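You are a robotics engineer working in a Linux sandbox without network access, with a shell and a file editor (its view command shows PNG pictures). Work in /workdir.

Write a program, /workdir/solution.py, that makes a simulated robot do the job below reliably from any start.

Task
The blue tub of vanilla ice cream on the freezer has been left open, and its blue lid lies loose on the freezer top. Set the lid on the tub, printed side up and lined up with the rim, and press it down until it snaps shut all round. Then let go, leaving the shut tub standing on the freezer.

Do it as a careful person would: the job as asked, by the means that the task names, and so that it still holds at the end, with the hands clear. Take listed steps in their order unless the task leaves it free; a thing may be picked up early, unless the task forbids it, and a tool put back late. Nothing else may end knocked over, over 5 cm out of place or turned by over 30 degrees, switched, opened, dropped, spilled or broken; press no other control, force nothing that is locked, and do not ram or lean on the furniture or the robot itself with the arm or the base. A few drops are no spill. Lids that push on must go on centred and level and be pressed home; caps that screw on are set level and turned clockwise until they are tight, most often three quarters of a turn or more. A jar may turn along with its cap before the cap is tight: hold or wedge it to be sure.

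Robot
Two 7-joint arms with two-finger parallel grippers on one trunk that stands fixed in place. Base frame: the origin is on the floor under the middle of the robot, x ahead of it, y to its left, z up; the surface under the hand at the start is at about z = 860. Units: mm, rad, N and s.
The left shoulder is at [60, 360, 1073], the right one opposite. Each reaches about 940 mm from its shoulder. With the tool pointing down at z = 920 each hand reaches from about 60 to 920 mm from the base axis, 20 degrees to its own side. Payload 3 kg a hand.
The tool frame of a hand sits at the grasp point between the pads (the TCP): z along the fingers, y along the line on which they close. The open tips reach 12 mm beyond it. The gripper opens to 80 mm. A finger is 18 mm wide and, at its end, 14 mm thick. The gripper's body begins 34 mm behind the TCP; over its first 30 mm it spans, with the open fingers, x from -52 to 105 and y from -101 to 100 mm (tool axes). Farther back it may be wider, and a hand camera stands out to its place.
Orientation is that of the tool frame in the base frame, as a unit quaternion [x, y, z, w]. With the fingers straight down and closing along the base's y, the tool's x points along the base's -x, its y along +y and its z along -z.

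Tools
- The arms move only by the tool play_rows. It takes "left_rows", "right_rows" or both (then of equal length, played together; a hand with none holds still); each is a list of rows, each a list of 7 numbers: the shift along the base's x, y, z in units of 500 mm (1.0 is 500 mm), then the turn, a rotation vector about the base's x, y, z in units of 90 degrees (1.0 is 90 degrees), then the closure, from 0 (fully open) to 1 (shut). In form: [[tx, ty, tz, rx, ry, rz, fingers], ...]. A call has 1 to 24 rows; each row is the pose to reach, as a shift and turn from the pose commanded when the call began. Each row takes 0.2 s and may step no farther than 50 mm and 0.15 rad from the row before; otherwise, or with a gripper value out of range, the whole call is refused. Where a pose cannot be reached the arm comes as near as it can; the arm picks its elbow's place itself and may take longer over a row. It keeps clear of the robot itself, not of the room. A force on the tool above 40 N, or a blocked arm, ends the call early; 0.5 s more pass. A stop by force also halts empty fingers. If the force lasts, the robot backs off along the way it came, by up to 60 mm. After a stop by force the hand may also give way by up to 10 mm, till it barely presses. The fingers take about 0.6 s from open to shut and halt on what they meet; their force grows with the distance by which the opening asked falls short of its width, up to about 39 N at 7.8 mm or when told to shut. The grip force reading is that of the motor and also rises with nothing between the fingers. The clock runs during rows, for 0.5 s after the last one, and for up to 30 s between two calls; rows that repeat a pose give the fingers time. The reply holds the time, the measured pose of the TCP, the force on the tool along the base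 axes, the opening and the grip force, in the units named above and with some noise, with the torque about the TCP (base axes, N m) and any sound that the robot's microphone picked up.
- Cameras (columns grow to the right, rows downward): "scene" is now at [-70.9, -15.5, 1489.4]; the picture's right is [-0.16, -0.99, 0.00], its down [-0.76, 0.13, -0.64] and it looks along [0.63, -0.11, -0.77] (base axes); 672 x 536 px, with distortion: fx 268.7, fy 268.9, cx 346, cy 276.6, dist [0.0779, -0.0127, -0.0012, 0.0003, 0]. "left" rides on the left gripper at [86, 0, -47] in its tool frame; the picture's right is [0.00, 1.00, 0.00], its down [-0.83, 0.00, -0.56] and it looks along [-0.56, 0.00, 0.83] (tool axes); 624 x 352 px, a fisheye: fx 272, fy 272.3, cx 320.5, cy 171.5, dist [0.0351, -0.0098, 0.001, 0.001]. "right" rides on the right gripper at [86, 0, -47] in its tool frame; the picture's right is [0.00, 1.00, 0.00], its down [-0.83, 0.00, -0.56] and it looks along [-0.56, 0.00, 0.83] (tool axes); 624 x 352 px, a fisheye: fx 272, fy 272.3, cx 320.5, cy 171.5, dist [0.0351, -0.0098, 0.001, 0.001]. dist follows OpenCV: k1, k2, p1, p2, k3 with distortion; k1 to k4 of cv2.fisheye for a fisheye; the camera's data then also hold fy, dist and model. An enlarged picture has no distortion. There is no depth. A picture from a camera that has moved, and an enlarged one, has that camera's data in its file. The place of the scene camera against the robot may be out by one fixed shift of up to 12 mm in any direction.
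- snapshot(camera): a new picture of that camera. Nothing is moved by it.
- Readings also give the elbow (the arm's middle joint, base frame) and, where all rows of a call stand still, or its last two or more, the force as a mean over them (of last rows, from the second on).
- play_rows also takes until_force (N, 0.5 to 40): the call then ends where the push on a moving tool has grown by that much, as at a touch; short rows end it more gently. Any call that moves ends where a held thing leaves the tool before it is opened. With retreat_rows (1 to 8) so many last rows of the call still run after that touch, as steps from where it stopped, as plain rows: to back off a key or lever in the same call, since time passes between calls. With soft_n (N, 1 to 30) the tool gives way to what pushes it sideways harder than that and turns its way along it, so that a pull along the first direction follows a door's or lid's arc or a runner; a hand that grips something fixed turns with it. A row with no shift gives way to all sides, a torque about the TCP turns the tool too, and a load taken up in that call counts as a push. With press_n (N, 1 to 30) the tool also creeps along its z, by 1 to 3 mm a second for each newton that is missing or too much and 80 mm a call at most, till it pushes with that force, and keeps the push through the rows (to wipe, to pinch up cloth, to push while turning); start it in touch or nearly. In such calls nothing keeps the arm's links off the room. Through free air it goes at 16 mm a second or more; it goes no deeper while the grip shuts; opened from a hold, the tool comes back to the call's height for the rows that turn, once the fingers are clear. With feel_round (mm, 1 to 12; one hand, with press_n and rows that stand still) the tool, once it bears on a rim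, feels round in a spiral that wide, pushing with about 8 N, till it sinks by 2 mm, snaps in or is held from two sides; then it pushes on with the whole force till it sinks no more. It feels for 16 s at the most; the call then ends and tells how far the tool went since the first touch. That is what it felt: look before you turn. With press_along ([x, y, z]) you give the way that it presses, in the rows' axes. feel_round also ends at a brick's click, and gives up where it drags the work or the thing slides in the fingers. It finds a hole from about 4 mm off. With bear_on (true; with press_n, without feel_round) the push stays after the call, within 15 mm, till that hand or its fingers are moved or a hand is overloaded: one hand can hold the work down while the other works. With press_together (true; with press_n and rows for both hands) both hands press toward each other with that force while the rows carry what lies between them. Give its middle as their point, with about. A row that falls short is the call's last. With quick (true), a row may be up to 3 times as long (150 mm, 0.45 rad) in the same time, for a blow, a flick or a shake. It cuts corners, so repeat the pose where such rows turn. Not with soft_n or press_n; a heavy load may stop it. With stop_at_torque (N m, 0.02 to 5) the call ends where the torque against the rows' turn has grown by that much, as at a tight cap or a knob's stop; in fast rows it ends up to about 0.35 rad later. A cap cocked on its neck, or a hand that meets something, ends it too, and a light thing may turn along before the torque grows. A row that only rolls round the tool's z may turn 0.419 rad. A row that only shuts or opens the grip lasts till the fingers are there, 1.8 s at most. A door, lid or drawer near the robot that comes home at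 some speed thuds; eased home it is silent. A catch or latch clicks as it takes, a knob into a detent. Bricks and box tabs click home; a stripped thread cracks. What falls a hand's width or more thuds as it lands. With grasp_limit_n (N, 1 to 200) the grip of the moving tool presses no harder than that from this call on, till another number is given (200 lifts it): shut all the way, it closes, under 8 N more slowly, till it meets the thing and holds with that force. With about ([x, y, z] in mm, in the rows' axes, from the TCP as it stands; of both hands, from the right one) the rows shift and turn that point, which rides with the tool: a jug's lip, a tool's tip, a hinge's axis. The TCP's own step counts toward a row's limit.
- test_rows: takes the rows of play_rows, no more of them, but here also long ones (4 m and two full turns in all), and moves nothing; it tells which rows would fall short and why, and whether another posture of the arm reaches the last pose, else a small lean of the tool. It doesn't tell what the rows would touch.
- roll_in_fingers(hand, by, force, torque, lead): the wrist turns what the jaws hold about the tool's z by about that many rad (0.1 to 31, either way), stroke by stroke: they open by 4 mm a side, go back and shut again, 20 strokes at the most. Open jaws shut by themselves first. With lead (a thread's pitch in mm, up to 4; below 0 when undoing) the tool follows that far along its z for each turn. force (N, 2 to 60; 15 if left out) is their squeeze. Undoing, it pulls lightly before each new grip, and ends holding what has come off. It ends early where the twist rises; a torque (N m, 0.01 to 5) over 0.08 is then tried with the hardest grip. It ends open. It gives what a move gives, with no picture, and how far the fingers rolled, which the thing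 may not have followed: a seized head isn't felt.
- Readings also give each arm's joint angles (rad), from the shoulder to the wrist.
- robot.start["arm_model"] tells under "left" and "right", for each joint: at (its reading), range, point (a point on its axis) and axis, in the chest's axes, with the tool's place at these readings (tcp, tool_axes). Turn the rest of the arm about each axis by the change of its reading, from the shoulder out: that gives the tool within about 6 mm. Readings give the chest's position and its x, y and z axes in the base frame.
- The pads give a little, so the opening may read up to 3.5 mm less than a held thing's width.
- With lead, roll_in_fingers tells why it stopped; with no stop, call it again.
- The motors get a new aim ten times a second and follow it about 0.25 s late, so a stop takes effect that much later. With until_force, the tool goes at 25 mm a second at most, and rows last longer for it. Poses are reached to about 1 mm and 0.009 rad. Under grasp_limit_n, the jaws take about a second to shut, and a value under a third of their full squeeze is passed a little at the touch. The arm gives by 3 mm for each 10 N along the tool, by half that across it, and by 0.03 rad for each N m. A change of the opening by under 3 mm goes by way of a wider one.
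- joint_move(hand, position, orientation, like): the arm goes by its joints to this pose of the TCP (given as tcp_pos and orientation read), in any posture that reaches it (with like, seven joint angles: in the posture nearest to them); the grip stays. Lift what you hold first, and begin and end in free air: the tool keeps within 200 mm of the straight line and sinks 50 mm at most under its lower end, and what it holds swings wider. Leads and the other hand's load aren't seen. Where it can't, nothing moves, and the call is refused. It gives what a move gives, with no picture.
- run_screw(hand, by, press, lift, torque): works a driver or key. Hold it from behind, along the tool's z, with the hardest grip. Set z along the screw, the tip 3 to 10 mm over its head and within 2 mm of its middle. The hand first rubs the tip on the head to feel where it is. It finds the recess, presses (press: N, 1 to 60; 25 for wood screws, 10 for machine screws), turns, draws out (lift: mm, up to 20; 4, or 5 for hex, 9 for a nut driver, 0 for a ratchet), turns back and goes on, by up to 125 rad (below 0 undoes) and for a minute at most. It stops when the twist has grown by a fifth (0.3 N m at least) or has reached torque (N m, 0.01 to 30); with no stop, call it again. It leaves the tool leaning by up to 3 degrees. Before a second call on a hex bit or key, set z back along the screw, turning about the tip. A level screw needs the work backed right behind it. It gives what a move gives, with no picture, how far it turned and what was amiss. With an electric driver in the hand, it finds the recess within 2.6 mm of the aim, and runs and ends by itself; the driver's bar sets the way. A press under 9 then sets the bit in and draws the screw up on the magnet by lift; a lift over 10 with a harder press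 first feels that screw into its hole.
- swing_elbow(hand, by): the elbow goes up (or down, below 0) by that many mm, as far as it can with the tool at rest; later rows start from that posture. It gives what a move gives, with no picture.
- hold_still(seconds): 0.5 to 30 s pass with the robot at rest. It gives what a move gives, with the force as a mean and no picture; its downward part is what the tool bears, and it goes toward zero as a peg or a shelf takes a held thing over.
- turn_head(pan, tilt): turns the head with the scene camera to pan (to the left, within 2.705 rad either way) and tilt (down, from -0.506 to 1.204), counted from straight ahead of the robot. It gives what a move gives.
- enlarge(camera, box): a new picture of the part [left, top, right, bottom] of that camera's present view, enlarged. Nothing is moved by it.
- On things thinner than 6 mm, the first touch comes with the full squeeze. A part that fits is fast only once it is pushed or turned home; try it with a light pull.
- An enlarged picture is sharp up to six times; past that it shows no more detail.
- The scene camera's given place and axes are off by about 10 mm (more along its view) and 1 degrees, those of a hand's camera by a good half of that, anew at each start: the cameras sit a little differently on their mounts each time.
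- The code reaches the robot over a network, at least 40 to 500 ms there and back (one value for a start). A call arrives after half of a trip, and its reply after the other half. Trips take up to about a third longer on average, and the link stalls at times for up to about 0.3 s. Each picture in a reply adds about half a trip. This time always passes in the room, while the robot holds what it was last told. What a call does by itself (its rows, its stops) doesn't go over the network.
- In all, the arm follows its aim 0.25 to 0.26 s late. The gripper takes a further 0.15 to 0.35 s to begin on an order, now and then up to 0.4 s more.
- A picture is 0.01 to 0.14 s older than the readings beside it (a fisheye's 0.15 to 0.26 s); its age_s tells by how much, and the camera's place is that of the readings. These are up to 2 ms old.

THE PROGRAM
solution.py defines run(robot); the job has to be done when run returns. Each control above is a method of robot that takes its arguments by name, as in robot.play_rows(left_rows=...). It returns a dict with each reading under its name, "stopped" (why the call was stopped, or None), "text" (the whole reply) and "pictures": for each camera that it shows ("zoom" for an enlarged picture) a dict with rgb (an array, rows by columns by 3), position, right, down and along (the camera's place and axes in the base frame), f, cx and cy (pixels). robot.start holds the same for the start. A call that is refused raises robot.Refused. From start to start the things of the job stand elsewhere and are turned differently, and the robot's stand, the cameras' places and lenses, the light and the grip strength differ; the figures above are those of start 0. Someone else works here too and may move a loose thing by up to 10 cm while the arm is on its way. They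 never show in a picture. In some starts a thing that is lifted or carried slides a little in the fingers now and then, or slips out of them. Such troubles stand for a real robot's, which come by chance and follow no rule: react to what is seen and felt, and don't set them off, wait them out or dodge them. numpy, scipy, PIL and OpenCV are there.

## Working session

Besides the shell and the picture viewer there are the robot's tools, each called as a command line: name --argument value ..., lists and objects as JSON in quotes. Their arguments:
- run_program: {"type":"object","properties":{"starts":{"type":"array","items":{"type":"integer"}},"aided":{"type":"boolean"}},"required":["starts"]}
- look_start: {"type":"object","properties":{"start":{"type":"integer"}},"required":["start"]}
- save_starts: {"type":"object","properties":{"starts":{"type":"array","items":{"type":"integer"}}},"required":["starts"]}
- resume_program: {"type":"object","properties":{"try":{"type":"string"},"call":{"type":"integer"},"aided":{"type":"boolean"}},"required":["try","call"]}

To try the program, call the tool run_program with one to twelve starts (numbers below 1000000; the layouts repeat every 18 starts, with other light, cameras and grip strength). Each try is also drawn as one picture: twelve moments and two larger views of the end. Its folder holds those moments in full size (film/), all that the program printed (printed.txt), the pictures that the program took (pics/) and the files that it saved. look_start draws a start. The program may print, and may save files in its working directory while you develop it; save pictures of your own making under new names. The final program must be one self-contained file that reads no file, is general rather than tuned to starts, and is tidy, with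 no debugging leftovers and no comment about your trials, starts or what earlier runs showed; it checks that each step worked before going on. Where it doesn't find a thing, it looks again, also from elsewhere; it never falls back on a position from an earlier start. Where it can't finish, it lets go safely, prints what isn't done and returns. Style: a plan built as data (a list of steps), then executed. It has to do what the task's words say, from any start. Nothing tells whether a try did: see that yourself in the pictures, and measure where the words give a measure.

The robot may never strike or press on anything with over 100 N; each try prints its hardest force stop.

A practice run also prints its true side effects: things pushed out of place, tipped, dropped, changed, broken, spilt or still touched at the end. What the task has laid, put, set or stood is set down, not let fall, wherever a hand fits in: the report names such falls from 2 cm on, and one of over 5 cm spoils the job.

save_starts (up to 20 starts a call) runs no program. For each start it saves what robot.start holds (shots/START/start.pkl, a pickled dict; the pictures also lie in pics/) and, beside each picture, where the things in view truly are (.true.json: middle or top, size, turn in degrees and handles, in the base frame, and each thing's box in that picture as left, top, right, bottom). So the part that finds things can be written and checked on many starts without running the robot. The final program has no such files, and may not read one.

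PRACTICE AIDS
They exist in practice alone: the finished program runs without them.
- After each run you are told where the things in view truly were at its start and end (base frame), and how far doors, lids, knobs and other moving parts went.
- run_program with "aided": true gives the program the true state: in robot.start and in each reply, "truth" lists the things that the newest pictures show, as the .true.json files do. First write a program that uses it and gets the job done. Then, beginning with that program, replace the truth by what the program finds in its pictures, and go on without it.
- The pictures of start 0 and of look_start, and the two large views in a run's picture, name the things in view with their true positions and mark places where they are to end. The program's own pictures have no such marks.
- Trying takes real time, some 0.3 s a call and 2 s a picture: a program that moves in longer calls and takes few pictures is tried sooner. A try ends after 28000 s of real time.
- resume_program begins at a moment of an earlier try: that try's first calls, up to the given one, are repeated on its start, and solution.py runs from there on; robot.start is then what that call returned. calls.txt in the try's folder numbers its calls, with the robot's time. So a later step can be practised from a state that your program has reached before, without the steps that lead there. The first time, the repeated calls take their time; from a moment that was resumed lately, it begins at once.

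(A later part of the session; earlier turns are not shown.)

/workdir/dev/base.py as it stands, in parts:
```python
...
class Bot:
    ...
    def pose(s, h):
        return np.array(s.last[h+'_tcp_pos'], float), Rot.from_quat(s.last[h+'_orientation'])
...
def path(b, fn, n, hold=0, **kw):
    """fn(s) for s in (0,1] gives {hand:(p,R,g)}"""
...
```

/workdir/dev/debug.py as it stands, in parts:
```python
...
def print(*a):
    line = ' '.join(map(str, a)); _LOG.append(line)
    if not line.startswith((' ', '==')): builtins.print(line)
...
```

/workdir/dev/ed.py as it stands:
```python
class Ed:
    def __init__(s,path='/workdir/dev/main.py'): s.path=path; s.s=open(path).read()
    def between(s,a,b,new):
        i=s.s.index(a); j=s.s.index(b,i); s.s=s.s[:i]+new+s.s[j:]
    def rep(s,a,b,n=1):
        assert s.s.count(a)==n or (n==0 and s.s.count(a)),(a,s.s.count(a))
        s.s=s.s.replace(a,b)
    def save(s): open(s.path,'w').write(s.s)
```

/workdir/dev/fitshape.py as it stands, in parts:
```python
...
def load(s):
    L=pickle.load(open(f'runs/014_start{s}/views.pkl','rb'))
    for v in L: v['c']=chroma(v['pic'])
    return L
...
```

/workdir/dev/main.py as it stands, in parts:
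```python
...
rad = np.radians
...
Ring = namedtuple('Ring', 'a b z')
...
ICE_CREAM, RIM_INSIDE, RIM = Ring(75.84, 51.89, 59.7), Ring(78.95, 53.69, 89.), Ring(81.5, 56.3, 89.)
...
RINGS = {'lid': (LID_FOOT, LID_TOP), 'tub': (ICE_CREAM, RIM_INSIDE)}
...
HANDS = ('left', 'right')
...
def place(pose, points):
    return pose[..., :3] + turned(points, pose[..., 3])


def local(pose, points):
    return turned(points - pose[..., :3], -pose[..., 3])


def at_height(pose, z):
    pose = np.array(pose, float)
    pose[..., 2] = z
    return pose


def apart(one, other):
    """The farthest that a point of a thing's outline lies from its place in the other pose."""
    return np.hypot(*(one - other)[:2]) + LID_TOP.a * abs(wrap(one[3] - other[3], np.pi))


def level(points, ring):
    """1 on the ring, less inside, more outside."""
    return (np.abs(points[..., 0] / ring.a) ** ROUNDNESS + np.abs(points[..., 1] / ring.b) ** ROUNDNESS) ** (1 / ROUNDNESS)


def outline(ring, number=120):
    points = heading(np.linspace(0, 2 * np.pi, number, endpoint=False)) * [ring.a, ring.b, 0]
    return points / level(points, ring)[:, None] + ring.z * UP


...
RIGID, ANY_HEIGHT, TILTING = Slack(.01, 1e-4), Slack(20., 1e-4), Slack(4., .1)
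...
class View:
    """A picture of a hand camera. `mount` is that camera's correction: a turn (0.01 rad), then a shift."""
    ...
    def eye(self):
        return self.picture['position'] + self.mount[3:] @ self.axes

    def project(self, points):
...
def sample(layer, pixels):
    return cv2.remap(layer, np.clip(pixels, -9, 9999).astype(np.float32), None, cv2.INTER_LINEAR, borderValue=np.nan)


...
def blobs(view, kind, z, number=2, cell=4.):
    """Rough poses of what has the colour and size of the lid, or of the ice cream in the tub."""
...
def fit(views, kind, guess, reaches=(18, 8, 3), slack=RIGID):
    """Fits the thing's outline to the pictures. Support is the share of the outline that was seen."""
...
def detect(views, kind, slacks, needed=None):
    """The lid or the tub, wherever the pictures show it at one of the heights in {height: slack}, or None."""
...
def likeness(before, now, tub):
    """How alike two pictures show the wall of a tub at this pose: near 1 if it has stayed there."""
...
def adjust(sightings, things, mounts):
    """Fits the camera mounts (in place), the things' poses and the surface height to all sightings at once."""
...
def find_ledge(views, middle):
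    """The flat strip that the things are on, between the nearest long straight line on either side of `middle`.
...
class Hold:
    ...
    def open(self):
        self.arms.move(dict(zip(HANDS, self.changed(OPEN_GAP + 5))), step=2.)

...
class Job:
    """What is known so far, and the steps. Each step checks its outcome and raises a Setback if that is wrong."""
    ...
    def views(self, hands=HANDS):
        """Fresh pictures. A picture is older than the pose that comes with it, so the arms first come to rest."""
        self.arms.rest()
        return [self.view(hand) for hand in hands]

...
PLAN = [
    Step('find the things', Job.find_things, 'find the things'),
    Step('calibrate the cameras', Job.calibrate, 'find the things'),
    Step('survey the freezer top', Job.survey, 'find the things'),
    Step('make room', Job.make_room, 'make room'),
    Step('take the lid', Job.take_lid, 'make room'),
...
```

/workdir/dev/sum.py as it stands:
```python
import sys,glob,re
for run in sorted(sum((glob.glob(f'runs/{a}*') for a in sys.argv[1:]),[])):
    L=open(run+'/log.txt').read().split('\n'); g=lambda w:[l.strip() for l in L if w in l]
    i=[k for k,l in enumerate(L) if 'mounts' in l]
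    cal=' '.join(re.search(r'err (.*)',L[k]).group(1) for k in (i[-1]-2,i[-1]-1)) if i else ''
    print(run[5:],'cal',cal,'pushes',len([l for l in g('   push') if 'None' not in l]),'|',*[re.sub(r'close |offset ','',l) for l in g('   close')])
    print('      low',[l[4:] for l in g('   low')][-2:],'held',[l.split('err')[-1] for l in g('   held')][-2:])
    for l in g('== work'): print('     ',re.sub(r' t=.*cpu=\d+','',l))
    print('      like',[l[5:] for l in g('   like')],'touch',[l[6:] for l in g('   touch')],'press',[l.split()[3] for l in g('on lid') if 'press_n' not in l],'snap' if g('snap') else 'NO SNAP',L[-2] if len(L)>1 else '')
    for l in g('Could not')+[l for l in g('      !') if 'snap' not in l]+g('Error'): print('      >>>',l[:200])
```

View /workdir/dev/x.png

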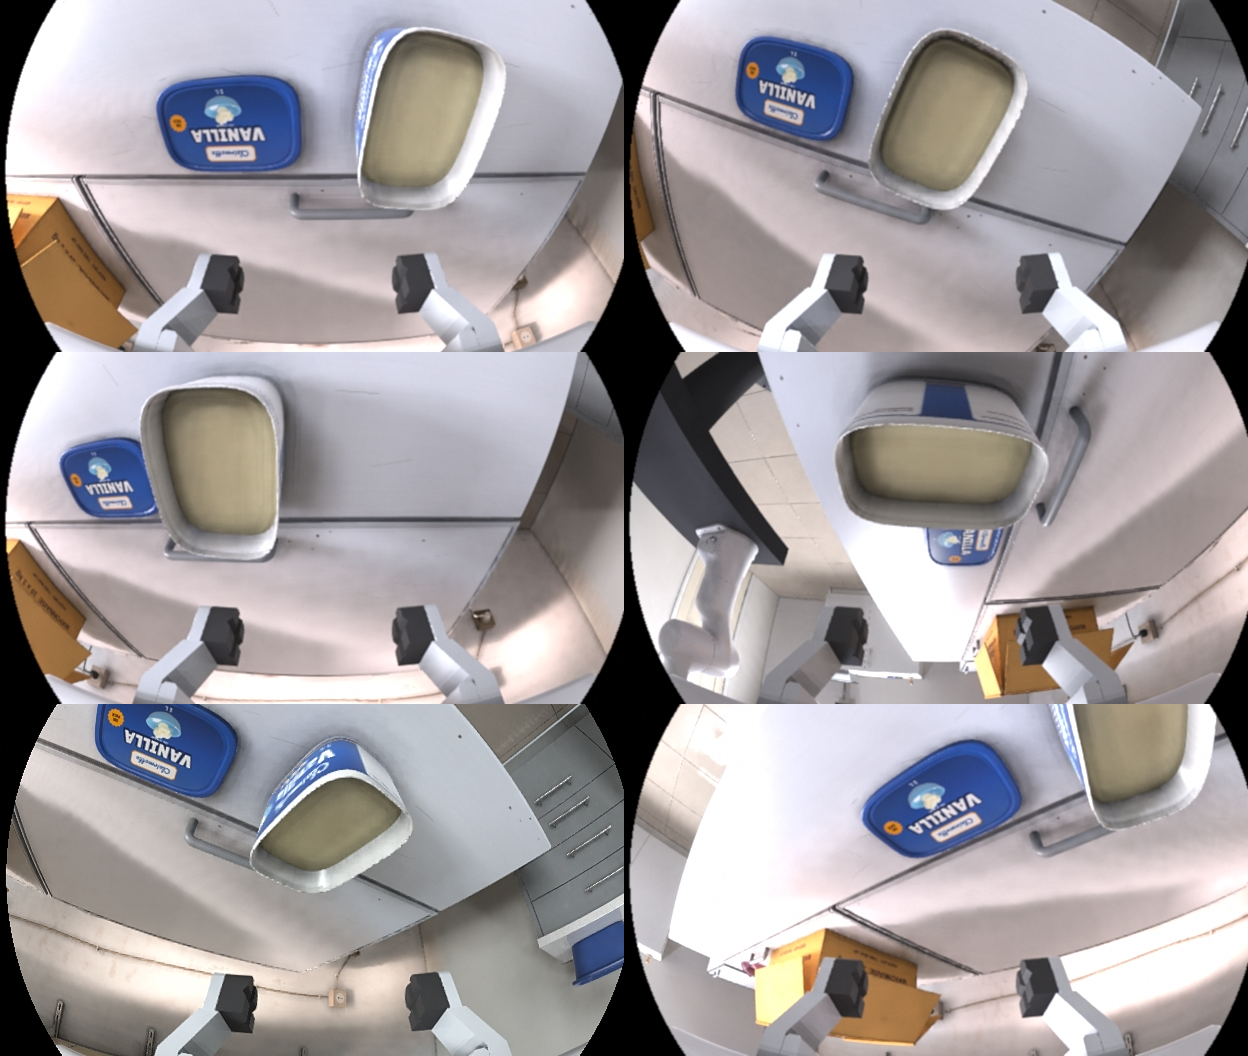

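```bash
cd /workdir && cat > dev/t_x.py <<'E'
import sys,glob,pickle,time
sys.path.insert(0,'dev')
from main import *
np.set_printoptions(suppress=True,linewidth=200)
seen=set(); rows=[]
for run in sorted(sum((glob.glob(f'runs/{a}*') for a in sys.argv[1:]),[]))[::-1]:
    try: V=pickle.load(open(run+'/views.pkl','rb'))
    except Exception as e: continue
    if run.split('_')[1] in seen: continue
    seen.add(run.split('_')[1])
    C=[v for v in V if not v['mount'].any()][-10:]; M={v['hand']:v['mount'] for v in V}
    out=[]
    for i,v in enumerate(C):
        if i not in (0,1,2,4,8): continue
        view=View(v['picture'],M[v['hand']]); tub=v['tub']
        P=outline(ICE_CREAM); eye=local(tub,view.eye())
        vis=level(eye+(P-eye)*(eye[2]-RIM_INSIDE.z)/(eye[2]-ICE_CREAM.z),RIM_INSIDE)<.93
        a=sample(view.tint,view.project(place(tub,P*[.93,.9,1]))[None])[0][vis]
        b=sample(view.tint,view.project(place(tub,P+[0,0,10]))[None])[0][vis]
        t=sample(view.tint,view.project(place(tub,outline(Ring(140,120,0))))[None])[0]
        out.append([np.nanpercentile(a,10),np.nanmedian(a),np.nanpercentile(b,10),np.nanmedian(b),np.nanpercentile(b,90),np.nanmedian(t)])
    out=np.array(out); print(run[5:],'in10 in50 out10 out50 out90 table: min',out.min(0).round(2),'max',out.max(0).round(2))
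E
python3 dev/t_x.py 02 03 2>&1 | grep -v Warn | head -70
```

```text
038_start8 in10 in50 out10 out50 out90 table: min [ 0.19  0.2  -0.03 -0.02 -0.   -0.04] max [ 0.21  0.22 -0.01  0.04  0.09 -0.02]
038_start5 in10 in50 out10 out50 out90 table: min [ 0.25  0.26  0.01  0.02  0.06 -0.01] max [0.26 0.27 0.03 0.08 0.15 0.01]
038_start3 in10 in50 out10 out50 out90 table: min [ 0.25  0.26 -0.02  0.04  0.07 -0.01] max [0.27 0.28 0.05 0.08 0.14 0.02]
038_start17 in10 in50 out10 out50 out90 table: min [ 0.24  0.27  0.02  0.03  0.07 -0.01] max [0.27 0.27 0.05 0.09 0.14 0.02]
038_start11 in10 in50 out10 out50 out90 table: min [ 0.25  0.27  0.03  0.04  0.1  -0.01] max [0.28 0.29 0.06 0.11 0.14 0.05]
038_start1 in10 in50 out10 out50 out90 table: min [ 0.25  0.27  0.02  0.03  0.06 -0.01] max [0.27 0.28 0.05 0.09 0.17 0.02]
037_start50 in10 in50 out10 out50 out90 table: min [ 0.24  0.25  0.02  0.03  0.05 -0.02] max [0.26 0.27 0.03 0.09 0.12 0.01]
037_start42 in10 in50 out10 out50 out90 table: min [ 0.24  0.26  0.01  0.05  0.07 -0.  ] max [0.27 0.29 0.04 0.1  0.13 0.09]
032_start49 in10 in50 out10 out50 out90 table: min [ 0.26  0.27  0.    0.02  0.06 -0.02] max [0.27 0.29 0.02 0.09 0.11 0.01]
032_start38 in10 in50 out10 out50 out90 table: min [ 0.25  0.26 -0.01  0.05  0.09 -0.01] max [0.26 0.29 0.06 0.08 0.13 0.02]
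031_start45 in10 in50 out10 out50 out90 table: min [ 0.24  0.26  0.01  0.03  0.06 -0.01] max [0.25 0.27 0.05 0.09 0.12 0.03]
031_start41 in10 in50 out10 out50 out90 table: min [ 0.22  0.26 -0.    0.01  0.06 -0.01] max [0.27 0.28 0.05 0.08 0.11 0.01]
031_start35 in10 in50 out10 out50 out90 table: min [ 0.23  0.25 -0.06  0.03  0.07 -0.01] max [0.27 0.28 0.05 0.08 0.16 0.02]
031_start26 in10 in50 out10 out50 out90 table: min [ 0.17  0.22 -0.    0.    0.07 -0.03] max [0.26 0.28 0.04 0.09 0.18 0.02]
031_start23 in10 in50 out10 out50 out90 table: min [ 0.24  0.26  0.02  0.03  0.08 -0.01] max [0.27 0.28 0.04 0.08 0.16 0.01]
031_start19 in10 in50 out10 out50 out90 table: min [ 0.22  0.26  0.    0.01  0.07 -0.01] max [0.28 0.29 0.06 0.1  0.12 0.01]
024_start34 in10 in50 out10 out50 out90 table: min [ 0.23  0.24  0.02  0.04  0.09 -0.01] max [0.27 0.27 0.04 0.08 0.11 0.01]
024_start33 in10 in50 out10 out50 out90 table: min [ 0.24  0.25 -0.02  0.    0.08 -0.01] max [0.25 0.27 0.06 0.07 0.11 0.01]
024_start31 in10 in50 out10 out50 out90 table: min [ 0.23  0.25 -0.01  0.    0.05 -0.01] max [0.26 0.27 0.06 0.08 0.12 0.01]
024_start29 in10 in50 out10 out50 out90 table: min [ 0.22  0.25 -0.01  0.03  0.09 -0.  ] max [0.26 0.28 0.05 0.09 0.16 0.  ]
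024_start28 in10 in50 out10 out50 out90 table: min [ 0.19  0.24 -0.01  0.01  0.09 -0.02] max [0.26 0.28 0.04 0.08 0.16 0.  ]
024_start22 in10 in50 out10 out50 out90 table: min [ 0.24  0.26  0.03  0.05  0.09 -0.01] max [0.27 0.29 0.04 0.08 0.14 0.02]
024_start21 in10 in50 out10 out50 out90 table: min [ 0.25  0.27 -0.04  0.03  0.11 -0.01] max [0.27 0.29 0.09 0.1  0.17 0.02]
022_start32 in10 in50 out10 out50 out90 table: min [ 0.24  0.25  0.01  0.04  0.09 -0.01] max [0.26 0.27 0.03 0.08 0.15 0.01]
022_start30 in10 in50 out10 out50 out90 table: min [ 0.24  0.26  0.02  0.04  0.06 -0.02] max [0.27 0.28 0.04 0.05 0.1  0.02]
022_start27 in10 in50 out10 out50 out90 table: min [ 0.21  0.24  0.    0.02  0.1  -0.01] max [0.26 0.27 0.05 0.08 0.11 0.01]
022_start24 in10 in50 out10 out50 out90 table: min [ 0.23  0.25  0.02  0.03  0.08 -0.01] max [0.26 0.27 0.03 0.08 0.11 0.07]
021_start7 in10 in50 out10 out50 out90 table: min [ 0.25  0.26  0.01  0.04  0.11 -0.  ] max [0.27 0.28 0.07 0.09 0.17 0.02]
021_start2 in10 in50 out10 out50 out90 table: min [ 0.25  0.27 -0.01  0.04  0.08 -0.01] max [0.27 0.28 0.05 0.08 0.18 0.01]
021_start0 in10 in50 out10 out50 out90 table: min [ 0.25  0.26  0.03  0.04  0.05 -0.02] max [0.26 0.27 0.04 0.11 0.15 0.01]
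020_start4 in10 in50 out10 out50 out90 table: min [ 0.22  0.25  0.01  0.03  0.08 -0.02] max [0.26 0.27 0.03 0.08 0.15 0.01]
```

```bash
cd /workdir && cp dev/main.py dev/old.py && python3 - <<'E'
import sys; sys.path.insert(0,'dev')
from ed import Ed
e=Ed()
e.rep("""            good &= (behind < .98) & (inside - outside > .1) & (outside > -.12) & (inside > .2)
""","""            good &= (behind < .98) & (inside - outside > .08) & (outside > -.15) & (inside > .12)
            good &= inside > .75 * np.median(np.append(inside[good], .25))
""")
e.rep("(tint > .17) & (tint < .65)","(tint > .13) & (tint < .65)")
e.rep("{'lid': .7, 'tub': .55}","{'lid': .7, 'tub': .5}")
e.save()
E
cat > dev/t_x.py <<'E'
import sys,glob,pickle,time
sys.path.insert(0,'dev')
import main,old
import numpy as np
from multiprocessing import Pool
np.set_printoptions(suppress=True,linewidth=200)
def desat(p,k):
    r=p['rgb'].astype(float); g=r.mean(2,keepdims=True); return dict(p,rgb=np.clip(g+k*(r-g),0,255).astype(np.uint8))
def one(run):
    try: V=pickle.load(open(run+'/views.pkl','rb'))
    except Exception as e: return
    C=[v for v in V if not v['mount'].any()][-10:]; H=[v for v in V if v['held'] is not None and v['held'][2]>1000]
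    res={}
    for name,m in (('old',old),('new',main)):
      for k in (1,.75):
        sup=[];false=[];err=[]
        for i,v in enumerate(C):
            view=m.View(desat(v['picture'],k),v['mount'])
            best=0
            for g in m.blobs(view,'tub',860.):
                s=m.fit([view],'tub',g,slack=m.ANY_HEIGHT)
                if np.hypot(*(s.pose-v['tub'])[:2])>30: false.append(s.support)
                else: best=max(best,s.support)
            if i in (0,1,2,4,8): sup.append(best)
        for a,b in list(zip(H[::2],H[1::2]))[-1:]:
            s=m.fit([m.View(desat(v['picture'],k),v['mount']) for v in (a,b)],'tub',m.at_height(b['tub']+[2,-2,0,.02],b['surface']),(8,3,3))
            err.append([*(s.pose-b['tub'])[:2],np.degrees(s.pose[3]-b['tub'][3]),s.support])
        res[name,k]=sup,false,err
    return res
runs={r.split('_')[1]:r for r in sorted(glob.glob('runs/02*')+glob.glob('runs/03*'))}
R=[r for r in Pool(2).map(one,list(runs.values())) if r]
for key in R[0]:
    sup=np.concatenate([r[key][0] for r in R]); f=np.concatenate([r[key][1] for r in R]); e=np.array(sum((r[key][2] for r in R),[]))
    print(key,'sup',np.sort(sup)[:8].round(2),np.median(sup).round(2),'false',np.sort(f)[-4:].round(2),'hover rms',np.sqrt((e[:,:3]**2).mean(0)).round(2),'max',np.abs(e[:,:3]).max(0).round(1),'sup',np.sort(e[:,3])[:4].round(2),len(e))
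E
time python3 dev/t_x.py 2>&1 | grep -v Warn | head -70
```

```text
('old', 1) sup [0.29 0.48 0.49 0.55 0.57 0.57 0.61 0.67] 0.86 false [0.28 0.32 0.33 0.35] hover rms [0.65 0.61 0.42] max [1.2 1.3 1. ] sup [0.62 0.65 0.82 0.85] 27
('old', 0.75) sup [0. 0. 0. 0. 0. 0. 0. 0.] 0.33 false [0.28 0.29 0.3  0.31] hover rms [1.14 1.18 0.75] max [2.  2.  1.5] sup [0. 0. 0. 0.] 27
('new', 1) sup [0.67 0.67 0.72 0.73 0.74 0.75 0.76 0.76] 0.87 false [0.32 0.35 0.36 0.41] hover rms [0.66 0.58 0.36] max [1.2 1.3 0.6] sup [0.86 0.88 0.9  0.91] 27
('new', 0.75) sup [0.63 0.64 0.67 0.71 0.72 0.74 0.75 0.75] 0.86 false [0.34 0.34 0.35 0.37] hover rms [0.65 0.58 0.37] max [1.2 1.3 0.7] sup [0.71 0.84 0.86 0.88] 27
real	1m42.136s
user	3m11.492s
sys	0m3.550s
```

```bash
cd /workdir && cat > dev/t_stress.py <<'E'
import os; os.environ['OMP_NUM_THREADS']=os.environ['OPENBLAS_NUM_THREADS']='1'
import sys,glob,pickle,time,warnings
warnings.simplefilter('ignore')
sys.path.insert(0,'dev')
from main import *
cv2.setNumThreads(1)
from multiprocessing import Pool
np.set_printoptions(suppress=True,linewidth=200)
rng=np.random.default_rng(0)
MODS={'plain':lambda r:r,'desat':lambda r:r.mean(2,keepdims=True)*.25+.75*r,'blur':lambda r:cv2.GaussianBlur(r,(0,0),1.),
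 'noise':lambda r:r+rng.normal(0,4,r.shape),'bright':lambda r:r*1.2,'dark':lambda r:r*.6,'cast':lambda r:r*[1.08,1,.9]}
def mod(p,k): return dict(p,rgb=np.clip(MODS[k](p['rgb'].astype(float)),0,255).astype(np.uint8))
def one(run):
    try: V=pickle.load(open(run+'/views.pkl','rb'))
    except Exception as e: return
    C=[v for v in V if not v['mount'].any()][-10:]; H=[v for v in V if v['held'] is not None]
    res={}
    for k in sys.argv[1:] or MODS:
        mounts={h:np.zeros(6) for h in HANDS}; S=[]
        for v in C:
            view=View(mod(v['picture'],k),mounts[v['hand']])
            for kind in RINGS:
                s=detect([view],kind,{860.:ANY_HEIGHT})
                if s: S.append((view,kind,s.pose))
        per=min(len({v for v,_,_ in S if v.mount is mounts[h]}) for h in HANDS)
        T={kind:[p for _,kk,p in S if kk==kind][0] for kind in RINGS}
        T=adjust(S,T,mounts)
        refits=[(kind,fit([view],kind,T[kind],(3,))) for view,kind,_ in S]
        bad=sum(not(s.support>.4 and apart(s.pose,T[kind])<2.5) for kind,s in refits)
        L=find_ledge({v for v,_,_ in S},(T['lid']+T['tub'])[:3]/2)
        like=[1]
        if len(H)>=6:
            vs=[View(mod(v['picture'],k),mounts[v['hand']]) for v in H[-6:]]
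            if np.allclose(H[-6]['tub'],H[-1]['tub'],atol=1.5): like=[likeness(vs[i],vs[i+2],H[-1]['things']['tub']) for i in range(4)]
        res[k]=[per,bad,*(T['lid']-C[-1]['lid'])[:3],*(T['tub']-C[-1]['tub'])[:2],L[1] if L else 0,min(like)]
    return run,res
runs={r.split('_')[1]:r for r in sorted(glob.glob('runs/02*')+glob.glob('runs/03*')+glob.glob('runs/04*'))}
R=[r for r in Pool(2).map(one,list(runs.values()),1) if r]
for k in R[0][1]:
    a=np.array([r[k] for _,r in R]); print(k.ljust(7),'views',a[:,0].min(),'bad',a[:,1].max(),'xy rms',np.sqrt((a[:,[2,3,5,6]]**2).mean(0)).round(2),'max',np.abs(a[:,[2,3,5,6]]).max().round(1),'z',a[:,4].min().round(1),a[:,4].max().round(1),'like',np.sort(a[:,8])[:3].round(2))
    ref=np.array([r[list(r)[0]][7] for _,r in R]); print('     depth',np.sort(a[:,7]).round()[[0,1,-2,-1]],[(R[i][0],round(a[i,7]),round(ref[i])) for i in np.nonzero(abs(a[:,7]-ref)>8)[0]])
E
time timeout 570 python3 dev/t_stress.py plain blur noise bright 2>&1 | tail -20
```

```text
plain   views 5.0 bad 1.0 xy rms [0.59 0.54 0.67 0.61] max 1.4 z -1.5 0.1 like [0.82 0.84 0.88]
     depth [264. 264. 266. 266.] []
blur    views 5.0 bad 1.0 xy rms [0.6  0.56 0.72 0.58] max 1.6 z -1.4 0.4 like [0.85 0.85 0.91]
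     depth [264. 264. 266. 266.] []
noise   views 4.0 bad 1.0 xy rms [0.57 0.54 0.66 0.58] max 1.5 z -1.4 0.2 like [0.82 0.84 0.86]
     depth [264. 264. 268. 268.] []
bright  views 5.0 bad 1.0 xy rms [0.59 0.54 0.67 0.61] max 1.4 z -1.5 0.1 like [0.82 0.84 0.86]
     depth [264. 264. 268. 268.] []
real	3m49.398s
user	7m13.905s
sys	0m1.495s
```

```bash
cd /workdir && python3 - <<'E'
import sys; sys.path.insert(0,'dev')
from ed import Ed
e=Ed('/workdir/dev/t_stress.py')
e.rep("        L=find_ledge(","        if bad or per<5: print(run,k,per,[(kind,round(s.support,2),round(apart(s.pose,T[kind]),1)) for kind,s in refits if not(s.support>.4 and apart(s.pose,T[kind])<2.2)],[[round(getattr(detect([View(mod(v['picture'],k),np.zeros(6))],kind,{860.:ANY_HEIGHT},.1),'support',0),2) for kind in RINGS] for v in C] if per<5 else '',flush=True)\n        L=find_ledge(")
e.save()
E
time timeout 570 python3 dev/t_stress.py plain noise dark cast desat 2>&1 | tail -40
```

```text
runs/022_start27 plain 5 [('lid', 0.75, np.float64(3.2))] 
runs/022_start27 noise 5 [('lid', 0.75, np.float64(3.2))] 
runs/022_start27 dark 5 [('lid', 0.76, np.float64(2.5))] 
runs/022_start27 cast 5 [('lid', 0.74, np.float64(3.3))] 
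runs/022_start24 desat 5 [('lid', 0.72, np.float64(2.7)), ('tub', 0.53, np.float64(3.0))] 
runs/024_start21 noise 5 [('lid', 0.68, np.float64(5.4))] 
runs/024_start21 dark 5 [('lid', 0.71, np.float64(5.5))] 
runs/024_start21 cast 5 [('lid', 0.72, np.float64(5.6))] 
runs/024_start28 plain 5 [('lid', 0.68, np.float64(6.1))] 
runs/024_start29 plain 5 [('lid', 0.75, np.float64(4.3))] 
runs/024_start29 noise 5 [('lid', 0.8, np.float64(3.3))] 
runs/024_start28 dark 5 [('lid', 0.66, np.float64(6.0))] 
runs/024_start28 cast 5 [('lid', 0.68, np.float64(6.1))] 
runs/024_start29 cast 5 [('lid', 0.76, np.float64(4.3))] 
runs/031_start41 noise 5 [('lid', 0.72, np.float64(4.7))] 
runs/031_start26 noise 4 [] [[0.98, 0.68], [0.96, 0.72], [0.44, 0.68], [0.98, 0.42], [0, 0.52], [0.85, 0.62], [1.0, 0.5], [0.89, 0], [0.62, 0.72], [0.99, 0]]
runs/031_start41 cast 5 [('lid', 0.73, np.float64(5.3))] 
runs/032_start38 plain 5 [('lid', 0.79, np.float64(3.2))] 
runs/032_start38 noise 5 [('lid', 0.8, np.float64(3.0))] 
runs/032_start38 dark 5 [('lid', 0.78, np.float64(2.9))] 
runs/032_start38 cast 5 [('lid', 0.78, np.float64(3.2))] 
runs/032_start38 desat 5 [('lid', 0.7, np.float64(2.7))] 
runs/032_start49 plain 5 [('lid', 0.88, np.float64(2.7))] 
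runs/032_start49 cast 5 [('lid', 0.88, np.float64(2.7))] 
runs/032_start49 desat 5 [('lid', 0.79, np.float64(3.0))] 
runs/038_start5 plain 5 [('lid', 0.77, np.float64(3.2))] 
runs/038_start5 noise 5 [('lid', 0.78, np.float64(3.2))] 
runs/038_start5 dark 5 [('lid', 0.77, np.float64(3.1))] 
runs/038_start5 cast 5 [('lid', 0.77, np.float64(3.2))] 
runs/038_start5 desat 5 [('lid', 0.71, np.float64(3.4))] 
plain   views 5.0 bad 1.0 xy rms [0.59 0.54 0.67 0.61] max 1.4 z -1.5 0.1 like [0.82 0.84 0.88]
     depth [264. 264. 266. 266.] []
noise   views 4.0 bad 1.0 xy rms [0.57 0.54 0.68 0.59] max 1.5 z -1.4 0.2 like [0.82 0.84 0.86]
     depth [264. 264. 268. 268.] []
dark    views 5.0 bad 1.0 xy rms [0.59 0.54 0.66 0.6 ] max 1.4 z -1.5 0.1 like [0.82 0.84 0.88]
     depth [264. 264. 266. 268.] []
cast    views 5.0 bad 1.0 xy rms [0.59 0.54 0.67 0.61] max 1.4 z -1.5 0.1 like [0.82 0.84 0.87]
     depth [264. 264. 268. 268.] []
desat   views 5.0 bad 2.0 xy rms [0.59 0.53 0.66 0.61] max 1.3 z -1.5 -0.0 like [0.82 0.83 0.89]
     depth [264. 264. 266. 266.] []
real	5m6.103s
user	9m44.792s
sys	0m1.589s
```

```bash
cd /workdir && python3 - <<'E'
import sys; sys.path.insert(0,'dev')
from ed import Ed
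e=Ed()
e.rep("if len(agreed) < len(refits) - 1 or len(set(agreed)) < 2:","if len(agreed) < .7 * len(refits) or len(set(agreed)) < 2:")
e.rep("if view.mount is self.mounts[hand]}) < 4:","if view.mount is self.mounts[hand]}) < 3:")
e.save()
E
cat > dev/exp_err.py <<'E'

_ERRS = [(6,0,0),(0,6,0),(-5,-5,0),(0,0,6),(9,0,2),(0,-9,-2),(-15,0,0),(5,-6,0),(3,3,3)]
_bring = Job.bring_lid
def _bring_err(job):
    print('== bring (with error)'); _bring(job)
    if not hasattr(job, 'err'):
        job.err = _ERRS[int(abs(job.robot.start['left_tcp_pos'][0] * 10 + job.robot.start['right_tcp_pos'][0] * 10)) % len(_ERRS)]
        if abs(job.planner.home[0] - 700) < 9 and abs(job.things['tub'][0] - 680) < 4: job.err = (-5, -5, 0)
        job.hold.offset += [*job.err[:2], 0., rad(job.err[2])]; print('ERR', job.err)
PLAN[5] = PLAN[5]._replace(action=_bring_err)
E
diff <(sed -n '/^class Job/,$p' dev/main_v2.py) <(sed -n '/^class Job/,$p' dev/main.py) | grep -c '^[<>]'; cat dev/main.py dev/debug.py dev/exp_err.py > solution.py; python3 -c "import solution"
```

```text
85
```

run_program --starts '[11,8,3,17,4,9,13,16]' --aided true

```text
start 11: the program ran to its end; ended at 273 s after 138 calls; force stops 0; side effects: none; picture: runs/039_start11/film.png
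truly, at the start (base frame, mm): ice cream tub middle [680.0, 148.0, 905.0], turned -153.0 degrees; lid middle [700.0, -150.0, 865.0], turned -90.0 degrees
truly, at the end (base frame, mm): ice cream tub middle [680.0, 147.0, 905.0], turned -153.0 degrees; lid middle [680.0, 147.0, 949.0], turned -154.0 degrees
truly, parts that move: left chest thermostat dial turns from 0 (shut) to 180 (open) degrees: 90 at the start, 90 to 90 on the way, 90 at the end; left freezer lid turns from 0 (shut) to 56 (open) degrees: -0 at the start, -0 to -0 on the way, -0 at the end; left carton flap turns from 0 (shut) to 190 (open) degrees: 234.1 at the start, 234.1 to 234.1 on the way, 234.1 at the end
ERR (-5, -5, 0)
The tub is shut.

start 8: the program ran to its end; ended at 304 s after 153 calls; force stops 0; side effects: none; picture: runs/039_start8/film.png
truly, at the start (base frame, mm): ice cream tub middle [667.0, 48.0, 905.0], turned -6.0 degrees; lid middle [700.0, -150.0, 865.0], turned -90.0 degrees; left carton flap middle [974.0, -498.0, 1020.0], turned to 234.1 degrees (shut 0.0, open 190.0)
truly, at the end (base frame, mm): ice cream tub middle [668.0, 47.0, 905.0], turned -6.0 degrees; lid middle [668.0, 47.0, 949.0], turned -6.0 degrees
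truly, parts that move: left carton flap turns from 0 (shut) to 190 (open) degrees: 234.1 at the start, 234.1 to 234.1 on the way, 234.1 at the end; left chest thermostat dial turns from 0 (shut) to 180 (open) degrees: 90 at the start, 90 to 90 on the way, 90 at the end; left freezer lid turns from 0 (shut) to 56 (open) degrees: -0 at the start, -0 to -0 on the way, -0 at the end; front carton flap turns from 0 (shut) to 190 (open) degrees: 255.9 at the start, 255.9 to 255.9 on the way, 255.9 at the end
ERR (6, 0, 0)
The tub is shut.

start 3: the program ran to its end; ended at 197 s after 128 calls; force stops 0; side effects: none; picture: runs/039_start3/film.png
truly, at the start (base frame, mm): ice cream tub middle [692.0, 168.0, 905.0], turned 68.0 degrees; lid middle [700.0, -150.0, 865.0], turned -90.0 degrees
truly, at the end (base frame, mm): ice cream tub middle [672.0, 247.0, 905.0], turned 71.0 degrees; lid middle [672.0, 247.0, 949.0], turned -109.0 degrees
truly, parts that move: left chest thermostat dial turns from 0 (shut) to 180 (open) degrees: 90 at the start, 90 to 90 on the way, 90 at the end; left freezer lid turns from 0 (shut) to 56 (open) degrees: -0 at the start, -0 to -0 on the way, -0 at the end; left carton flap turns from 0 (shut) to 190 (open) degrees: 234.1 at the start, 234.1 to 234.1 on the way, 234.1 at the end
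ERR (0, 0, 6)
Could not set the lid on the rim: the tub is no longer under the lid
The tub is shut.

start 17: the program ran to its end; ended at 246 s after 137 calls; force stops 0; side effects: none; picture: runs/039_start17/film.png
truly, at the start (base frame, mm): ice cream tub middle [695.0, 101.0, 905.0], turned 142.0 degrees; lid middle [750.0, -150.0, 865.0], turned -90.0 degrees
truly, at the end (base frame, mm): ice cream tub middle [696.0, 101.0, 905.0], turned 142.0 degrees; lid middle [696.0, 101.0, 949.0], turned -37.0 degrees
truly, parts that move: left chest thermostat dial turns from 0 (shut) to 180 (open) degrees: 90 at the start, 90 to 90 on the way, 90 at the end; left freezer lid turns from 0 (shut) to 56 (open) degrees: -0 at the start, -0 to -0 on the way, -0 at the end; left carton flap turns from 0 (shut) to 190 (open) degrees: 234.1 at the start, 234.1 to 234.1 on the way, 234.1 at the end
ERR (5, -6, 0)
The tub is shut.

start 4: the program ran to its end; ended at 227 s after 135 calls; force stops 0; side effects: none; picture: runs/039_start4/film.png
truly, at the start (base frame, mm): ice cream tub middle [623.0, 139.0, 905.0], turned 45.0 degrees; lid middle [650.0, -150.0, 865.0], turned -90.0 degrees
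truly, at the end (base frame, mm): ice cream tub middle [595.0, 45.0, 905.0], turned 48.0 degrees; lid middle [595.0, 45.0, 948.0], turned -133.0 degrees
truly, parts that move: left chest thermostat dial turns from 0 (shut) to 180 (open) degrees: 90 at the start, 90 to 90 on the way, 90 at the end; left freezer lid turns from 0 (shut) to 56 (open) degrees: -0 at the start, -0 to -0 on the way, -0 at the end; left carton flap turns from 0 (shut) to 190 (open) degrees: 234.1 at the start, 234.1 to 234.1 on the way, 234.1 at the end; front carton flap turns from 0 (shut) to 190 (open) degrees: 255.9 at the start, 255.9 to 255.9 on the way, 255.9 at the end
ERR (0, 0, 6)
Could not set the lid on the rim: the tub is no longer under the lid
The tub is shut.

start 9: the program ran to its end; ended at 399 s after 228 calls; force stops 0; side effects: none; picture: runs/039_start9/film.png
truly, at the start (base frame, mm): ice cream tub middle [742.0, 73.0, 905.0], turned -55.0 degrees; lid middle [750.0, -150.0, 865.0], turned -90.0 degrees
truly, at the end (base frame, mm): ice cream tub middle [747.0, 74.0, 905.0], turned -56.0 degrees; lid middle [747.0, 74.0, 949.0], turned -57.0 degrees
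truly, parts that move: left chest thermostat dial turns from 0 (shut) to 180 (open) degrees: 90 at the start, 90 to 90 on the way, 90 at the end; left freezer lid turns from 0 (shut) to 56 (open) degrees: -0 at the start, -0 to -0 on the way, -0 at the end; left carton flap turns from 0 (shut) to 190 (open) degrees: 234.1 at the start, 234.1 to 234.1 on the way, 234.1 at the end
ERR (0, 0, 6)
Could not work the lid into its seat: the lid rides on the rim
The tub is shut.

start 13: the program ran to its end; ended at 205 s after 130 calls; force stops 0; side effects: none; picture: runs/039_start13/film.png
truly, at the start (base frame, mm): ice cream tub middle [667.0, 81.0, 905.0], turned -33.0 degrees; lid middle [700.0, -150.0, 865.0], turned -90.0 degrees
truly, at the end (base frame, mm): ice cream tub middle [669.0, 82.0, 905.0], turned -33.0 degrees; lid middle [669.0, 82.0, 949.0], turned -32.0 degrees
truly, parts that move: left chest thermostat dial turns from 0 (shut) to 180 (open) degrees: 90 at the start, 90 to 90 on the way, 90 at the end; left freezer lid turns from 0 (shut) to 56 (open) degrees: -0 at the start, -0 to -0 on the way, -0 at the end; left carton flap turns from 0 (shut) to 190 (open) degrees: 234.1 at the start, 234.1 to 234.1 on the way, 234.1 at the end
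ERR (0, -9, -2)
The tub is shut.

start 16: the program ran to its end; ended at 257 s after 134 calls; force stops 0; side effects: none; picture: runs/039_start16/film.png
truly, at the start (base frame, mm): ice cream tub middle [699.0, 179.0, 905.0], turned 111.0 degrees; lid middle [700.0, -150.0, 865.0], turned -90.0 degrees
truly, at the end (base frame, mm): ice cream tub middle [700.0, 177.0, 905.0], turned 111.0 degrees; lid middle [700.0, 177.0, 949.0], turned -69.0 degrees
truly, parts that move: left chest thermostat dial turns from 0 (shut) to 180 (open) degrees: 90 at the start, 90 to 90 on the way, 90 at the end; left freezer lid turns from 0 (shut) to 56 (open) degrees: -0 at the start, -0 to -0 on the way, -0 at the end; left carton flap turns from 0 (shut) to 190 (open) degrees: 234.1 at the start, 234.1 to 234.1 on the way, 234.1 at the end
ERR (-15, 0, 0)
The tub is shut.
```

```bash
cd /workdir && python3 dev/sum.py 039 | cut -c1-260; grep -h -A1 verified runs/039_start{3,4,9}/log.txt | cut -c1-160; sed -n '/set the lid/,$p' runs/039_start9/log.txt | cut -c1-170; sed -n '/== work/,$p' runs/039_start4/log.txt | cut -c1-170
```

```text
039_start11 cal [-0.7, 0.2, -0.7, -0.1]  [-0.7, 0.2, -0.7, -0.2]  pushes 1 | True grip 45 F 10.8 slack 0.98 [-0.0, 0.0, -6.33, -2.5] dz 0.1
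      low ['[5.8]', '[4.7, 3.2]'] held [' [-2.2, -6.7, 1.7, -0.1]', ' [-2.2, -6.0, 0.0, 0.1]']
      == work the lid into its seat lid-tub [-3.6 -4.9] yaw 0 z [941.0, 964.0] tilt 4 tub [680.0, 148.0] -153.0
      like ['0.96', '0.98', '0.98', '1.0'] touch ['98.35', '96.26', '94.24'] press ['15N', '13N', '14N', '15N', '16N', '15N', '14N'] snap The tub is shut.
039_start13 cal [0.3, -1.3, -0.8, -0.1]  [0.3, -1.5, -0.8, 0.1]  pushes 1 | True grip -45 F 10.7 slack 1.34 [0.0, 0.0, -6.29, 2.5] dz -1.6
      low ['[3.6]', '[5.0, 3.5]'] held [' [4.5, 7.3, -0.9, -2.3]', ' [4.6, 7.2, 5.1, -2.3]']
      == work the lid into its seat lid-tub [-0.4 -8.6] yaw 1 z [942.0, 961.0] tilt 5 tub [667.0, 81.0] -33.0
      like ['0.99', '0.93', '1.0', '0.86'] touch ['97.32', '96.81', '94.1'] press ['14N', '15N', '14N', '13N', '13N', '14N', '15N'] snap The tub is shut.
039_start16 cal [0.7, -0.1, -0.5, -0.1]  [1.0, -0.0, -0.5, -0.2]  pushes 1 | True grip -45 F 10.6 slack 1.29 [0.0, 0.0, -5.92, 2.5] dz 0.0
      low ['[4.2]', '[4.0, 4.7]'] held [' [5.0, -14.0, 1.0, -0.7]', ' [5.0, -14.9, 0.9, -0.7]']
      == work the lid into its seat lid-tub [14.9 -0.3] yaw -2 z [942.0, 961.0] tilt 3 tub [699.0, 179.0] 111.0
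      like ['0.95', '0.95', '0.94', '0.98'] touch ['96.66', '96.38', '94.06'] press ['14N', '15N', '15N', '14N', '13N', '13N', '14N'] snap The tub is shut.
039_start17 cal [-1.1, -0.9, -0.7, -0.1]  [-0.8, -0.8, -0.7, -0.5]  pushes 2 | True grip -45 F 10.9 slack 1.09 [0.0, 0.0, -6.61, 2.5] dz -1.6
      low ['[3.5]', '[4.5, 3.8]'] held [' [-0.4, 7.3, -0.8, -0.1]', ' [0.0, 7.5, -0.3, -0.1]']
      == work the lid into its seat lid-tub [-2.1  6. ] yaw -3 z [941.0, 963.0] tilt 4 tub [695.0, 101.0] 142.0
      like ['0.98', '0.96', '0.99', '0.94'] touch ['97.19', '93.98'] press ['15N', '17N', '14N', '14N', '13N', '13N', '16N'] snap The tub is shut.
039_start3 cal [-0.5, -0.1, -1.1, -0.1]  [-0.4, -0.2, -1.1, 0.3]  pushes 0 | True grip 0 F 11.7 slack 0.11 [0.0, 0.64, -6.24, -0.0] dz -1.5
      low ['[3.3, 2.3]'] held [' [-0.3, -0.2, -0.3, -0.4]', ' [-1.1, -1.0, 0.6, -0.5]']
      == work the lid into its seat lid-tub [-0.3  0.9] yaw 0 z [945.0, 954.0] tilt 0 tub [672.0, 247.0] 71.0
      like ['-0.19', '0.98', '0.99', '0.98', '0.98'] touch ['94.12'] press ['15N', '14N', '16N', '15N', '14N', '13N', '14N'] snap The tub is shut.
      >>> Could not set the lid on the rim: the tub is no longer under the lid
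039_start4 cal [-0.5, -1.0, -0.2, -0.1]  [-0.4, -1.0, -0.2, 0.4]  pushes 1 | True grip 0 F 10.7 slack 0.18 [0.0, 0.57, -6.56, -0.0] dz -0.0
      low ['[6.7]', '[5.0, 3.9]'] held [' [-1.7, -3.3, 0.9, 1.3]', ' [-1.0, -3.0, 2.4, 1.1]']
      == work the lid into its seat lid-tub [0. 0.] yaw -2 z [943.0, 960.0] tilt 2 tub [595.0, 45.0] 48.0
      like ['0.26', '0.98', '0.99', '0.99', '1.0'] touch ['96.25'] press ['15N', '13N', '13N', '14N', '13N', '13N', '12N'] snap The tub is shut.
      >>> Could not set the lid on the rim: the tub is no longer under the lid
039_start8 cal [0.9, 0.7, -1.1, -0.1]  [1.1, 0.4, -1.1, 0.1]  pushes 3 | True grip 90 F 11.7 slack 1.29 [0.05, -0.0, -6.58, -0.0] dz -0.2
      low ['[4.1]', '[3.2, 3.9]'] held [' [5.5, -1.0, -0.7, 0.1]', ' [5.6, -0.2, 1.9, 0.3]']
      == work the lid into its seat lid-tub [-6.  -0.6] yaw 1 z [942.0, 961.0] tilt 3 tub [667.0, 48.0] -6.0
      like ['0.98', '0.82', '1.0', '1.0'] touch ['96.14', '93.97'] press ['15N', '16N', '13N', '13N', '14N', '16N', '15N'] snap The tub is shut.
039_start9 cal [0.6, 0.1, -0.9, -0.0]  [0.8, 0.1, -0.9, 0.5]  pushes 5 | True grip -45 F 11.3 slack 1.55 [0.0, 0.0, -6.32, 2.5] dz 0.9 True grip -45 F 11.1 slack 1.12 [0.0, 0.0, -6.43, 2.5] dz -1.1
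      low ['[3.6, 3.9]', '[88.6, 90.5]'] held [' [-0.0, -0.2, 4.5, -1.0]', ' [0.8, -0.1, 3.2, -1.0]']
      == work the lid into its seat lid-tub [-2.  -1.1] yaw -7 z [949.0, 959.0] tilt 0 tub [742.0, 73.0] -55.0
      == work the lid into its seat lid-tub [0. 0.] yaw -1 z [945.0, 954.0] tilt 0 tub [747.0, 74.0] -56.0
      like ['0.98', '0.92', '0.99', '0.98', '0.98', '0.95', '0.95', '0.98'] touch ['102.47', '99.91', '99.96', '97.65'] press ['14N', '15N', '14N', '12N', '11N', '13N', '14N'] snap The tub is shut.
      >>> Could not work the lid into its seat: the lid rides on the rim
   verified [0.0, 0.6, -6.2, -0.0] rest -1.5  err [-1.1, 0.5, -1.1, 0.4]
   note tub [691.7, 167.6, -1.1, 68.3]  err [-0.3, -0.4, -1.1, 0.3] 
--
   verified [-0.8, 0.0, -5.1, -0.4] rest -1.5  err [-0.8, -0.8, 0.1, -0.0]
   note tub [671.6, 246.7, -1.1, 70.2]  err [-0.4, -0.3, -1.1, -0.8] 
--
   verified [-0.8, 0.0, -5.1, -0.4] rest -1.5  err [-1.1, -1.0, -0.1, -0.0]
   note tub [671.4, 247.0, -1.1, 70.6]  err [-0.6, 0.0, -1.1, -0.4] 
--
   verified [0.0, 0.6, -6.6, -0.0] rest -0.0  err [-0.2, 0.2, 0.3, 0.4]
   note tub [622.3, 137.8, -0.2, 45.1]  err [-0.7, -1.2, -0.2, 0.1] 
--
   verified [-3.2, -1.8, -5.5, 1.3] rest -0.0  err [-1.1, -3.2, 0.4, 1.4]
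   note tub [594.0, 43.8, -0.2, 47.3]  err [-1.0, -1.2, -0.2, -0.7] 
--
   verified [-3.2, -1.8, -5.5, 1.3] rest -0.0  err [-1.5, -2.8, 1.2, 1.0]
   note tub [594.5, 43.8, -0.2, 47.3]  err [-0.5, -1.2, -0.2, -0.7] 
--
   verified [0.0, 0.0, -6.3, 2.5] rest 0.9  err [1.1, 0.3, 0.9, 0.1]
   note tub [742.8, 73.2, -0.9, 125.5]  err [0.8, 0.2, -0.9, 0.5] 
--
   verified [0.0, 0.0, -6.4, 2.5] rest -0.5  err [0.5, -0.2, 4.4, -0.7]
   note tub [748.8, 72.3, -0.9, 124.2]  err [0.8, 0.3, -0.9, 0.2] 
--
   verified [0.0, 0.0, -6.4, 2.5] rest -0.5  err [0.4, 0.1, 3.8, -0.7]
   note tub [748.8, 72.6, -0.9, 124.1]  err [0.8, 0.6, -0.9, 0.1] 
== set the lid on the rim t=220.4 call=114 cpu=16 lid-tub [0. 0.] yaw 1 z [1022.0, 1035.0] tilt 1 tub [742.0, 73.0] -55.0
   held [742.8, 73.3, 91.9, 125.5]  err [0.8, 0.3, -0.1, 5.5]
   like 0.98
   like 0.92
   held [742.5, 73.7, 88.1, 125.6]  err [0.5, -0.3, -0.9, 5.6]
   like 0.99
   like 0.98
   note lid [742.5, 73.7, 88.1, 125.6]  err [0.5, -0.3, -0.9, 5.6] 
== work the lid into its seat t=236.8 call=128 cpu=16 lid-tub [-2.  -1.1] yaw -7 z [949.0, 959.0] tilt 0 tub [742.0, 73.0] -55.0
   note lid [740.7, 74.3, 88.4, 117.6]  err [0.7, 0.3, -0.6, -0.4] [0.1, 0.2]
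   touch 102.47
      on lid 99.8 5N {'press_n': 4}
   note lid [735.5, 74.2, 86.6, 117.5]  err [0.5, 0.2, 4.6, -0.5] [-1.8, -2.2]
   touch 99.91
      on lid 100.0 3N {'press_n': 4}
   note lid [738.8, 72.6, 86.5, 117.3]  err [-0.2, -0.4, 4.5, 0.3] [-1.5, -1.9]
   touch 99.96
      on lid 100.2 3N {'press_n': 4}
Could not work the lid into its seat: the lid rides on the rim
== take the lid t=277.7 call=152 cpu=17 lid-tub [-3.4 -5. ] yaw -7 z [942.0, 962.0] tilt 3 tub [748.0, 72.0] -56.0
   low [88.6, 90.5]
   close True grip -45 F 11.1 slack 1.12 offset [0.0, 0.0, -6.43, 2.5] dz -1.1
== bring (with error)
   held [742.5, 72.8, 162.4, 125.3]  err [0.5, -0.2, 4.4, -0.7]
   verified [0.0, 0.0, -6.4, 2.5] rest -0.5  err [0.5, -0.2, 4.4, -0.7]
   note tub [748.8, 72.3, -0.9, 124.2]  err [0.8, 0.3, -0.9, 0.2] 
   held [748.4, 72.1, 162.8, 124.3]  err [0.4, 0.1, 3.8, -0.7]
   verified [0.0, 0.0, -6.4, 2.5] rest -0.5  err [0.4, 0.1, 3.8, -0.7]
   note tub [748.8, 72.6, -0.9, 124.1]  err [0.8, 0.6, -0.9, 0.1] 
== set the lid on the rim t=318.4 call=181 cpu=17 lid-tub [0. 0.] yaw 1 z [1019.0, 1040.0] tilt 3 tub [748.0, 72.0] -56.0
   held [749.0, 72.8, 92.5, 124.0]  err [-0.0, -0.2, 4.5, -1.0]
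   like 0.98
   like 0.95
   held [748.8, 72.9, 85.2, 124.0]  err [0.8, -0.1, 3.2, -1.0]
   like 0.95
   like 0.98
   note lid [748.8, 72.9, 85.2, 124.0]  err [0.8, -0.1, 3.2, -1.0] 
== work the lid into its seat t=332.2 call=193 cpu=17 lid-tub [0. 0.] yaw -1 z [945.0, 954.0] tilt 0 tub [747.0, 74.0] -56.0
   note lid [747.1, 73.7, 84.4, 123.3]  err [0.1, -0.3, -0.6, 0.3] [0.6, 0.3]
   touch 97.65
== press the lid shut t=349.8 call=201 cpu=18 lid-tub [0. 0.] yaw -1 z [945.0, 954.0] tilt 0 tub [747.0, 74.0] -56.0
      ! 202 350.7 ['heard: snap']
      on lid 97.6 14N 
      on lid 97.7 15N 
      on lid 97.5 14N 
      on lid 97.5 12N 
      on lid 97.6 11N 
      on lid 97.6 13N 
      on lid 97.6 14N 
== see that the tub stands shut t=388.4 call=222 cpu=18 lid-tub [0. 0.] yaw -1 z [945.0, 954.0] tilt 0 tub [747.0, 74.0] -56.0
   note lid [747.4, 73.3, 84.6, 123.6]  err [0.4, -0.7, -0.4, 0.6] [0.8, 0.3]
== take the hands away t=392.6 call=226 cpu=18 lid-tub [0. 0.] yaw -1 z [945.0, 954.0] tilt 0 tub [747.0, 74.0] -56.0
The tub is shut.
== work the lid into its seat t=163.2 call=101 cpu=9 lid-tub [0. 0.] yaw -2 z [943.0, 960.0] tilt 2 tub [595.0, 45.0] 48.0
   note lid [595.9, 44.1, 83.5, 46.1]  err [0.9, -0.9, 0.5, 0.1] [-1.0, -1.2]
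   touch 96.25
== press the lid shut t=180.8 call=109 cpu=9 lid-tub [0. 0.] yaw -2 z [943.0, 959.0] tilt 2 tub [595.0, 45.0] 48.0
      ! 112 186.2 ['heard: snap']
      on lid 92.9 15N 
      on lid 92.6 13N 
      on lid 92.8 13N 
      on lid 92.8 14N 
      on lid 92.7 13N 
      on lid 92.7 13N 
      on lid 92.7 12N 
== see that the tub stands shut t=220.0 call=130 cpu=9 lid-tub [0. 0.] yaw -1 z [943.0, 953.0] tilt 0 tub [595.0, 45.0] 48.0
   note lid [595.9, 44.2, 80.9, 47.3]  err [0.9, -0.8, -2.1, 0.3] [0.1, 0.1]
== take the hands away t=224.6 call=134 cpu=10 lid-tub [0. 0.] yaw -1 z [943.0, 953.0] tilt 0 tub [595.0, 45.0] 48.0
The tub is shut.
```

```bash
cd /workdir && for f in runs/0[234]*/log.txt; do l=$(grep '== take the hands' $f | head -1 | sed 's/.*lid-tub//'); [ -n "$l" ] && echo "$(dirname $f | cut -c6-) $l | $(grep 'on lid' $f | grep -v press_n | awk '{print $3}' | tail -7| tr '\n' ' ')"; done | grep -v 'z \[945.0, 954.0\]'; echo; grep -h '== take the hands' runs/0[234]*_start{4,22}/log.txt | cut -c1-140; ls runs/039_start4 runs/039_start4/pics | tail -8; grep -n -i 'heard' runs/039_start4/calls.txt | head
```

```text
039_start4  [0. 0.] yaw -1 z [943.0, 953.0] tilt 0 tub [595.0, 45.0] 48.0 | 92.9 92.6 92.8 92.8 92.7 92.7 92.7 

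== take the hands away t=224.6 call=134 cpu=10 lid-tub [0. 0.] yaw -1 z [943.0, 953.0] tilt 0 tub [595.0, 45.0] 48.0
== take the hands away t=216.1 call=113 cpu=7 lid-tub [0. 0.] yaw -1 z [945.0, 954.0] tilt 0 tub [624.0, 138.0] 45.0
122_left.json
122_left.png
123_right.json
123_right.png
131_left.json
131_left.png
164_left.json
164_left.png
```

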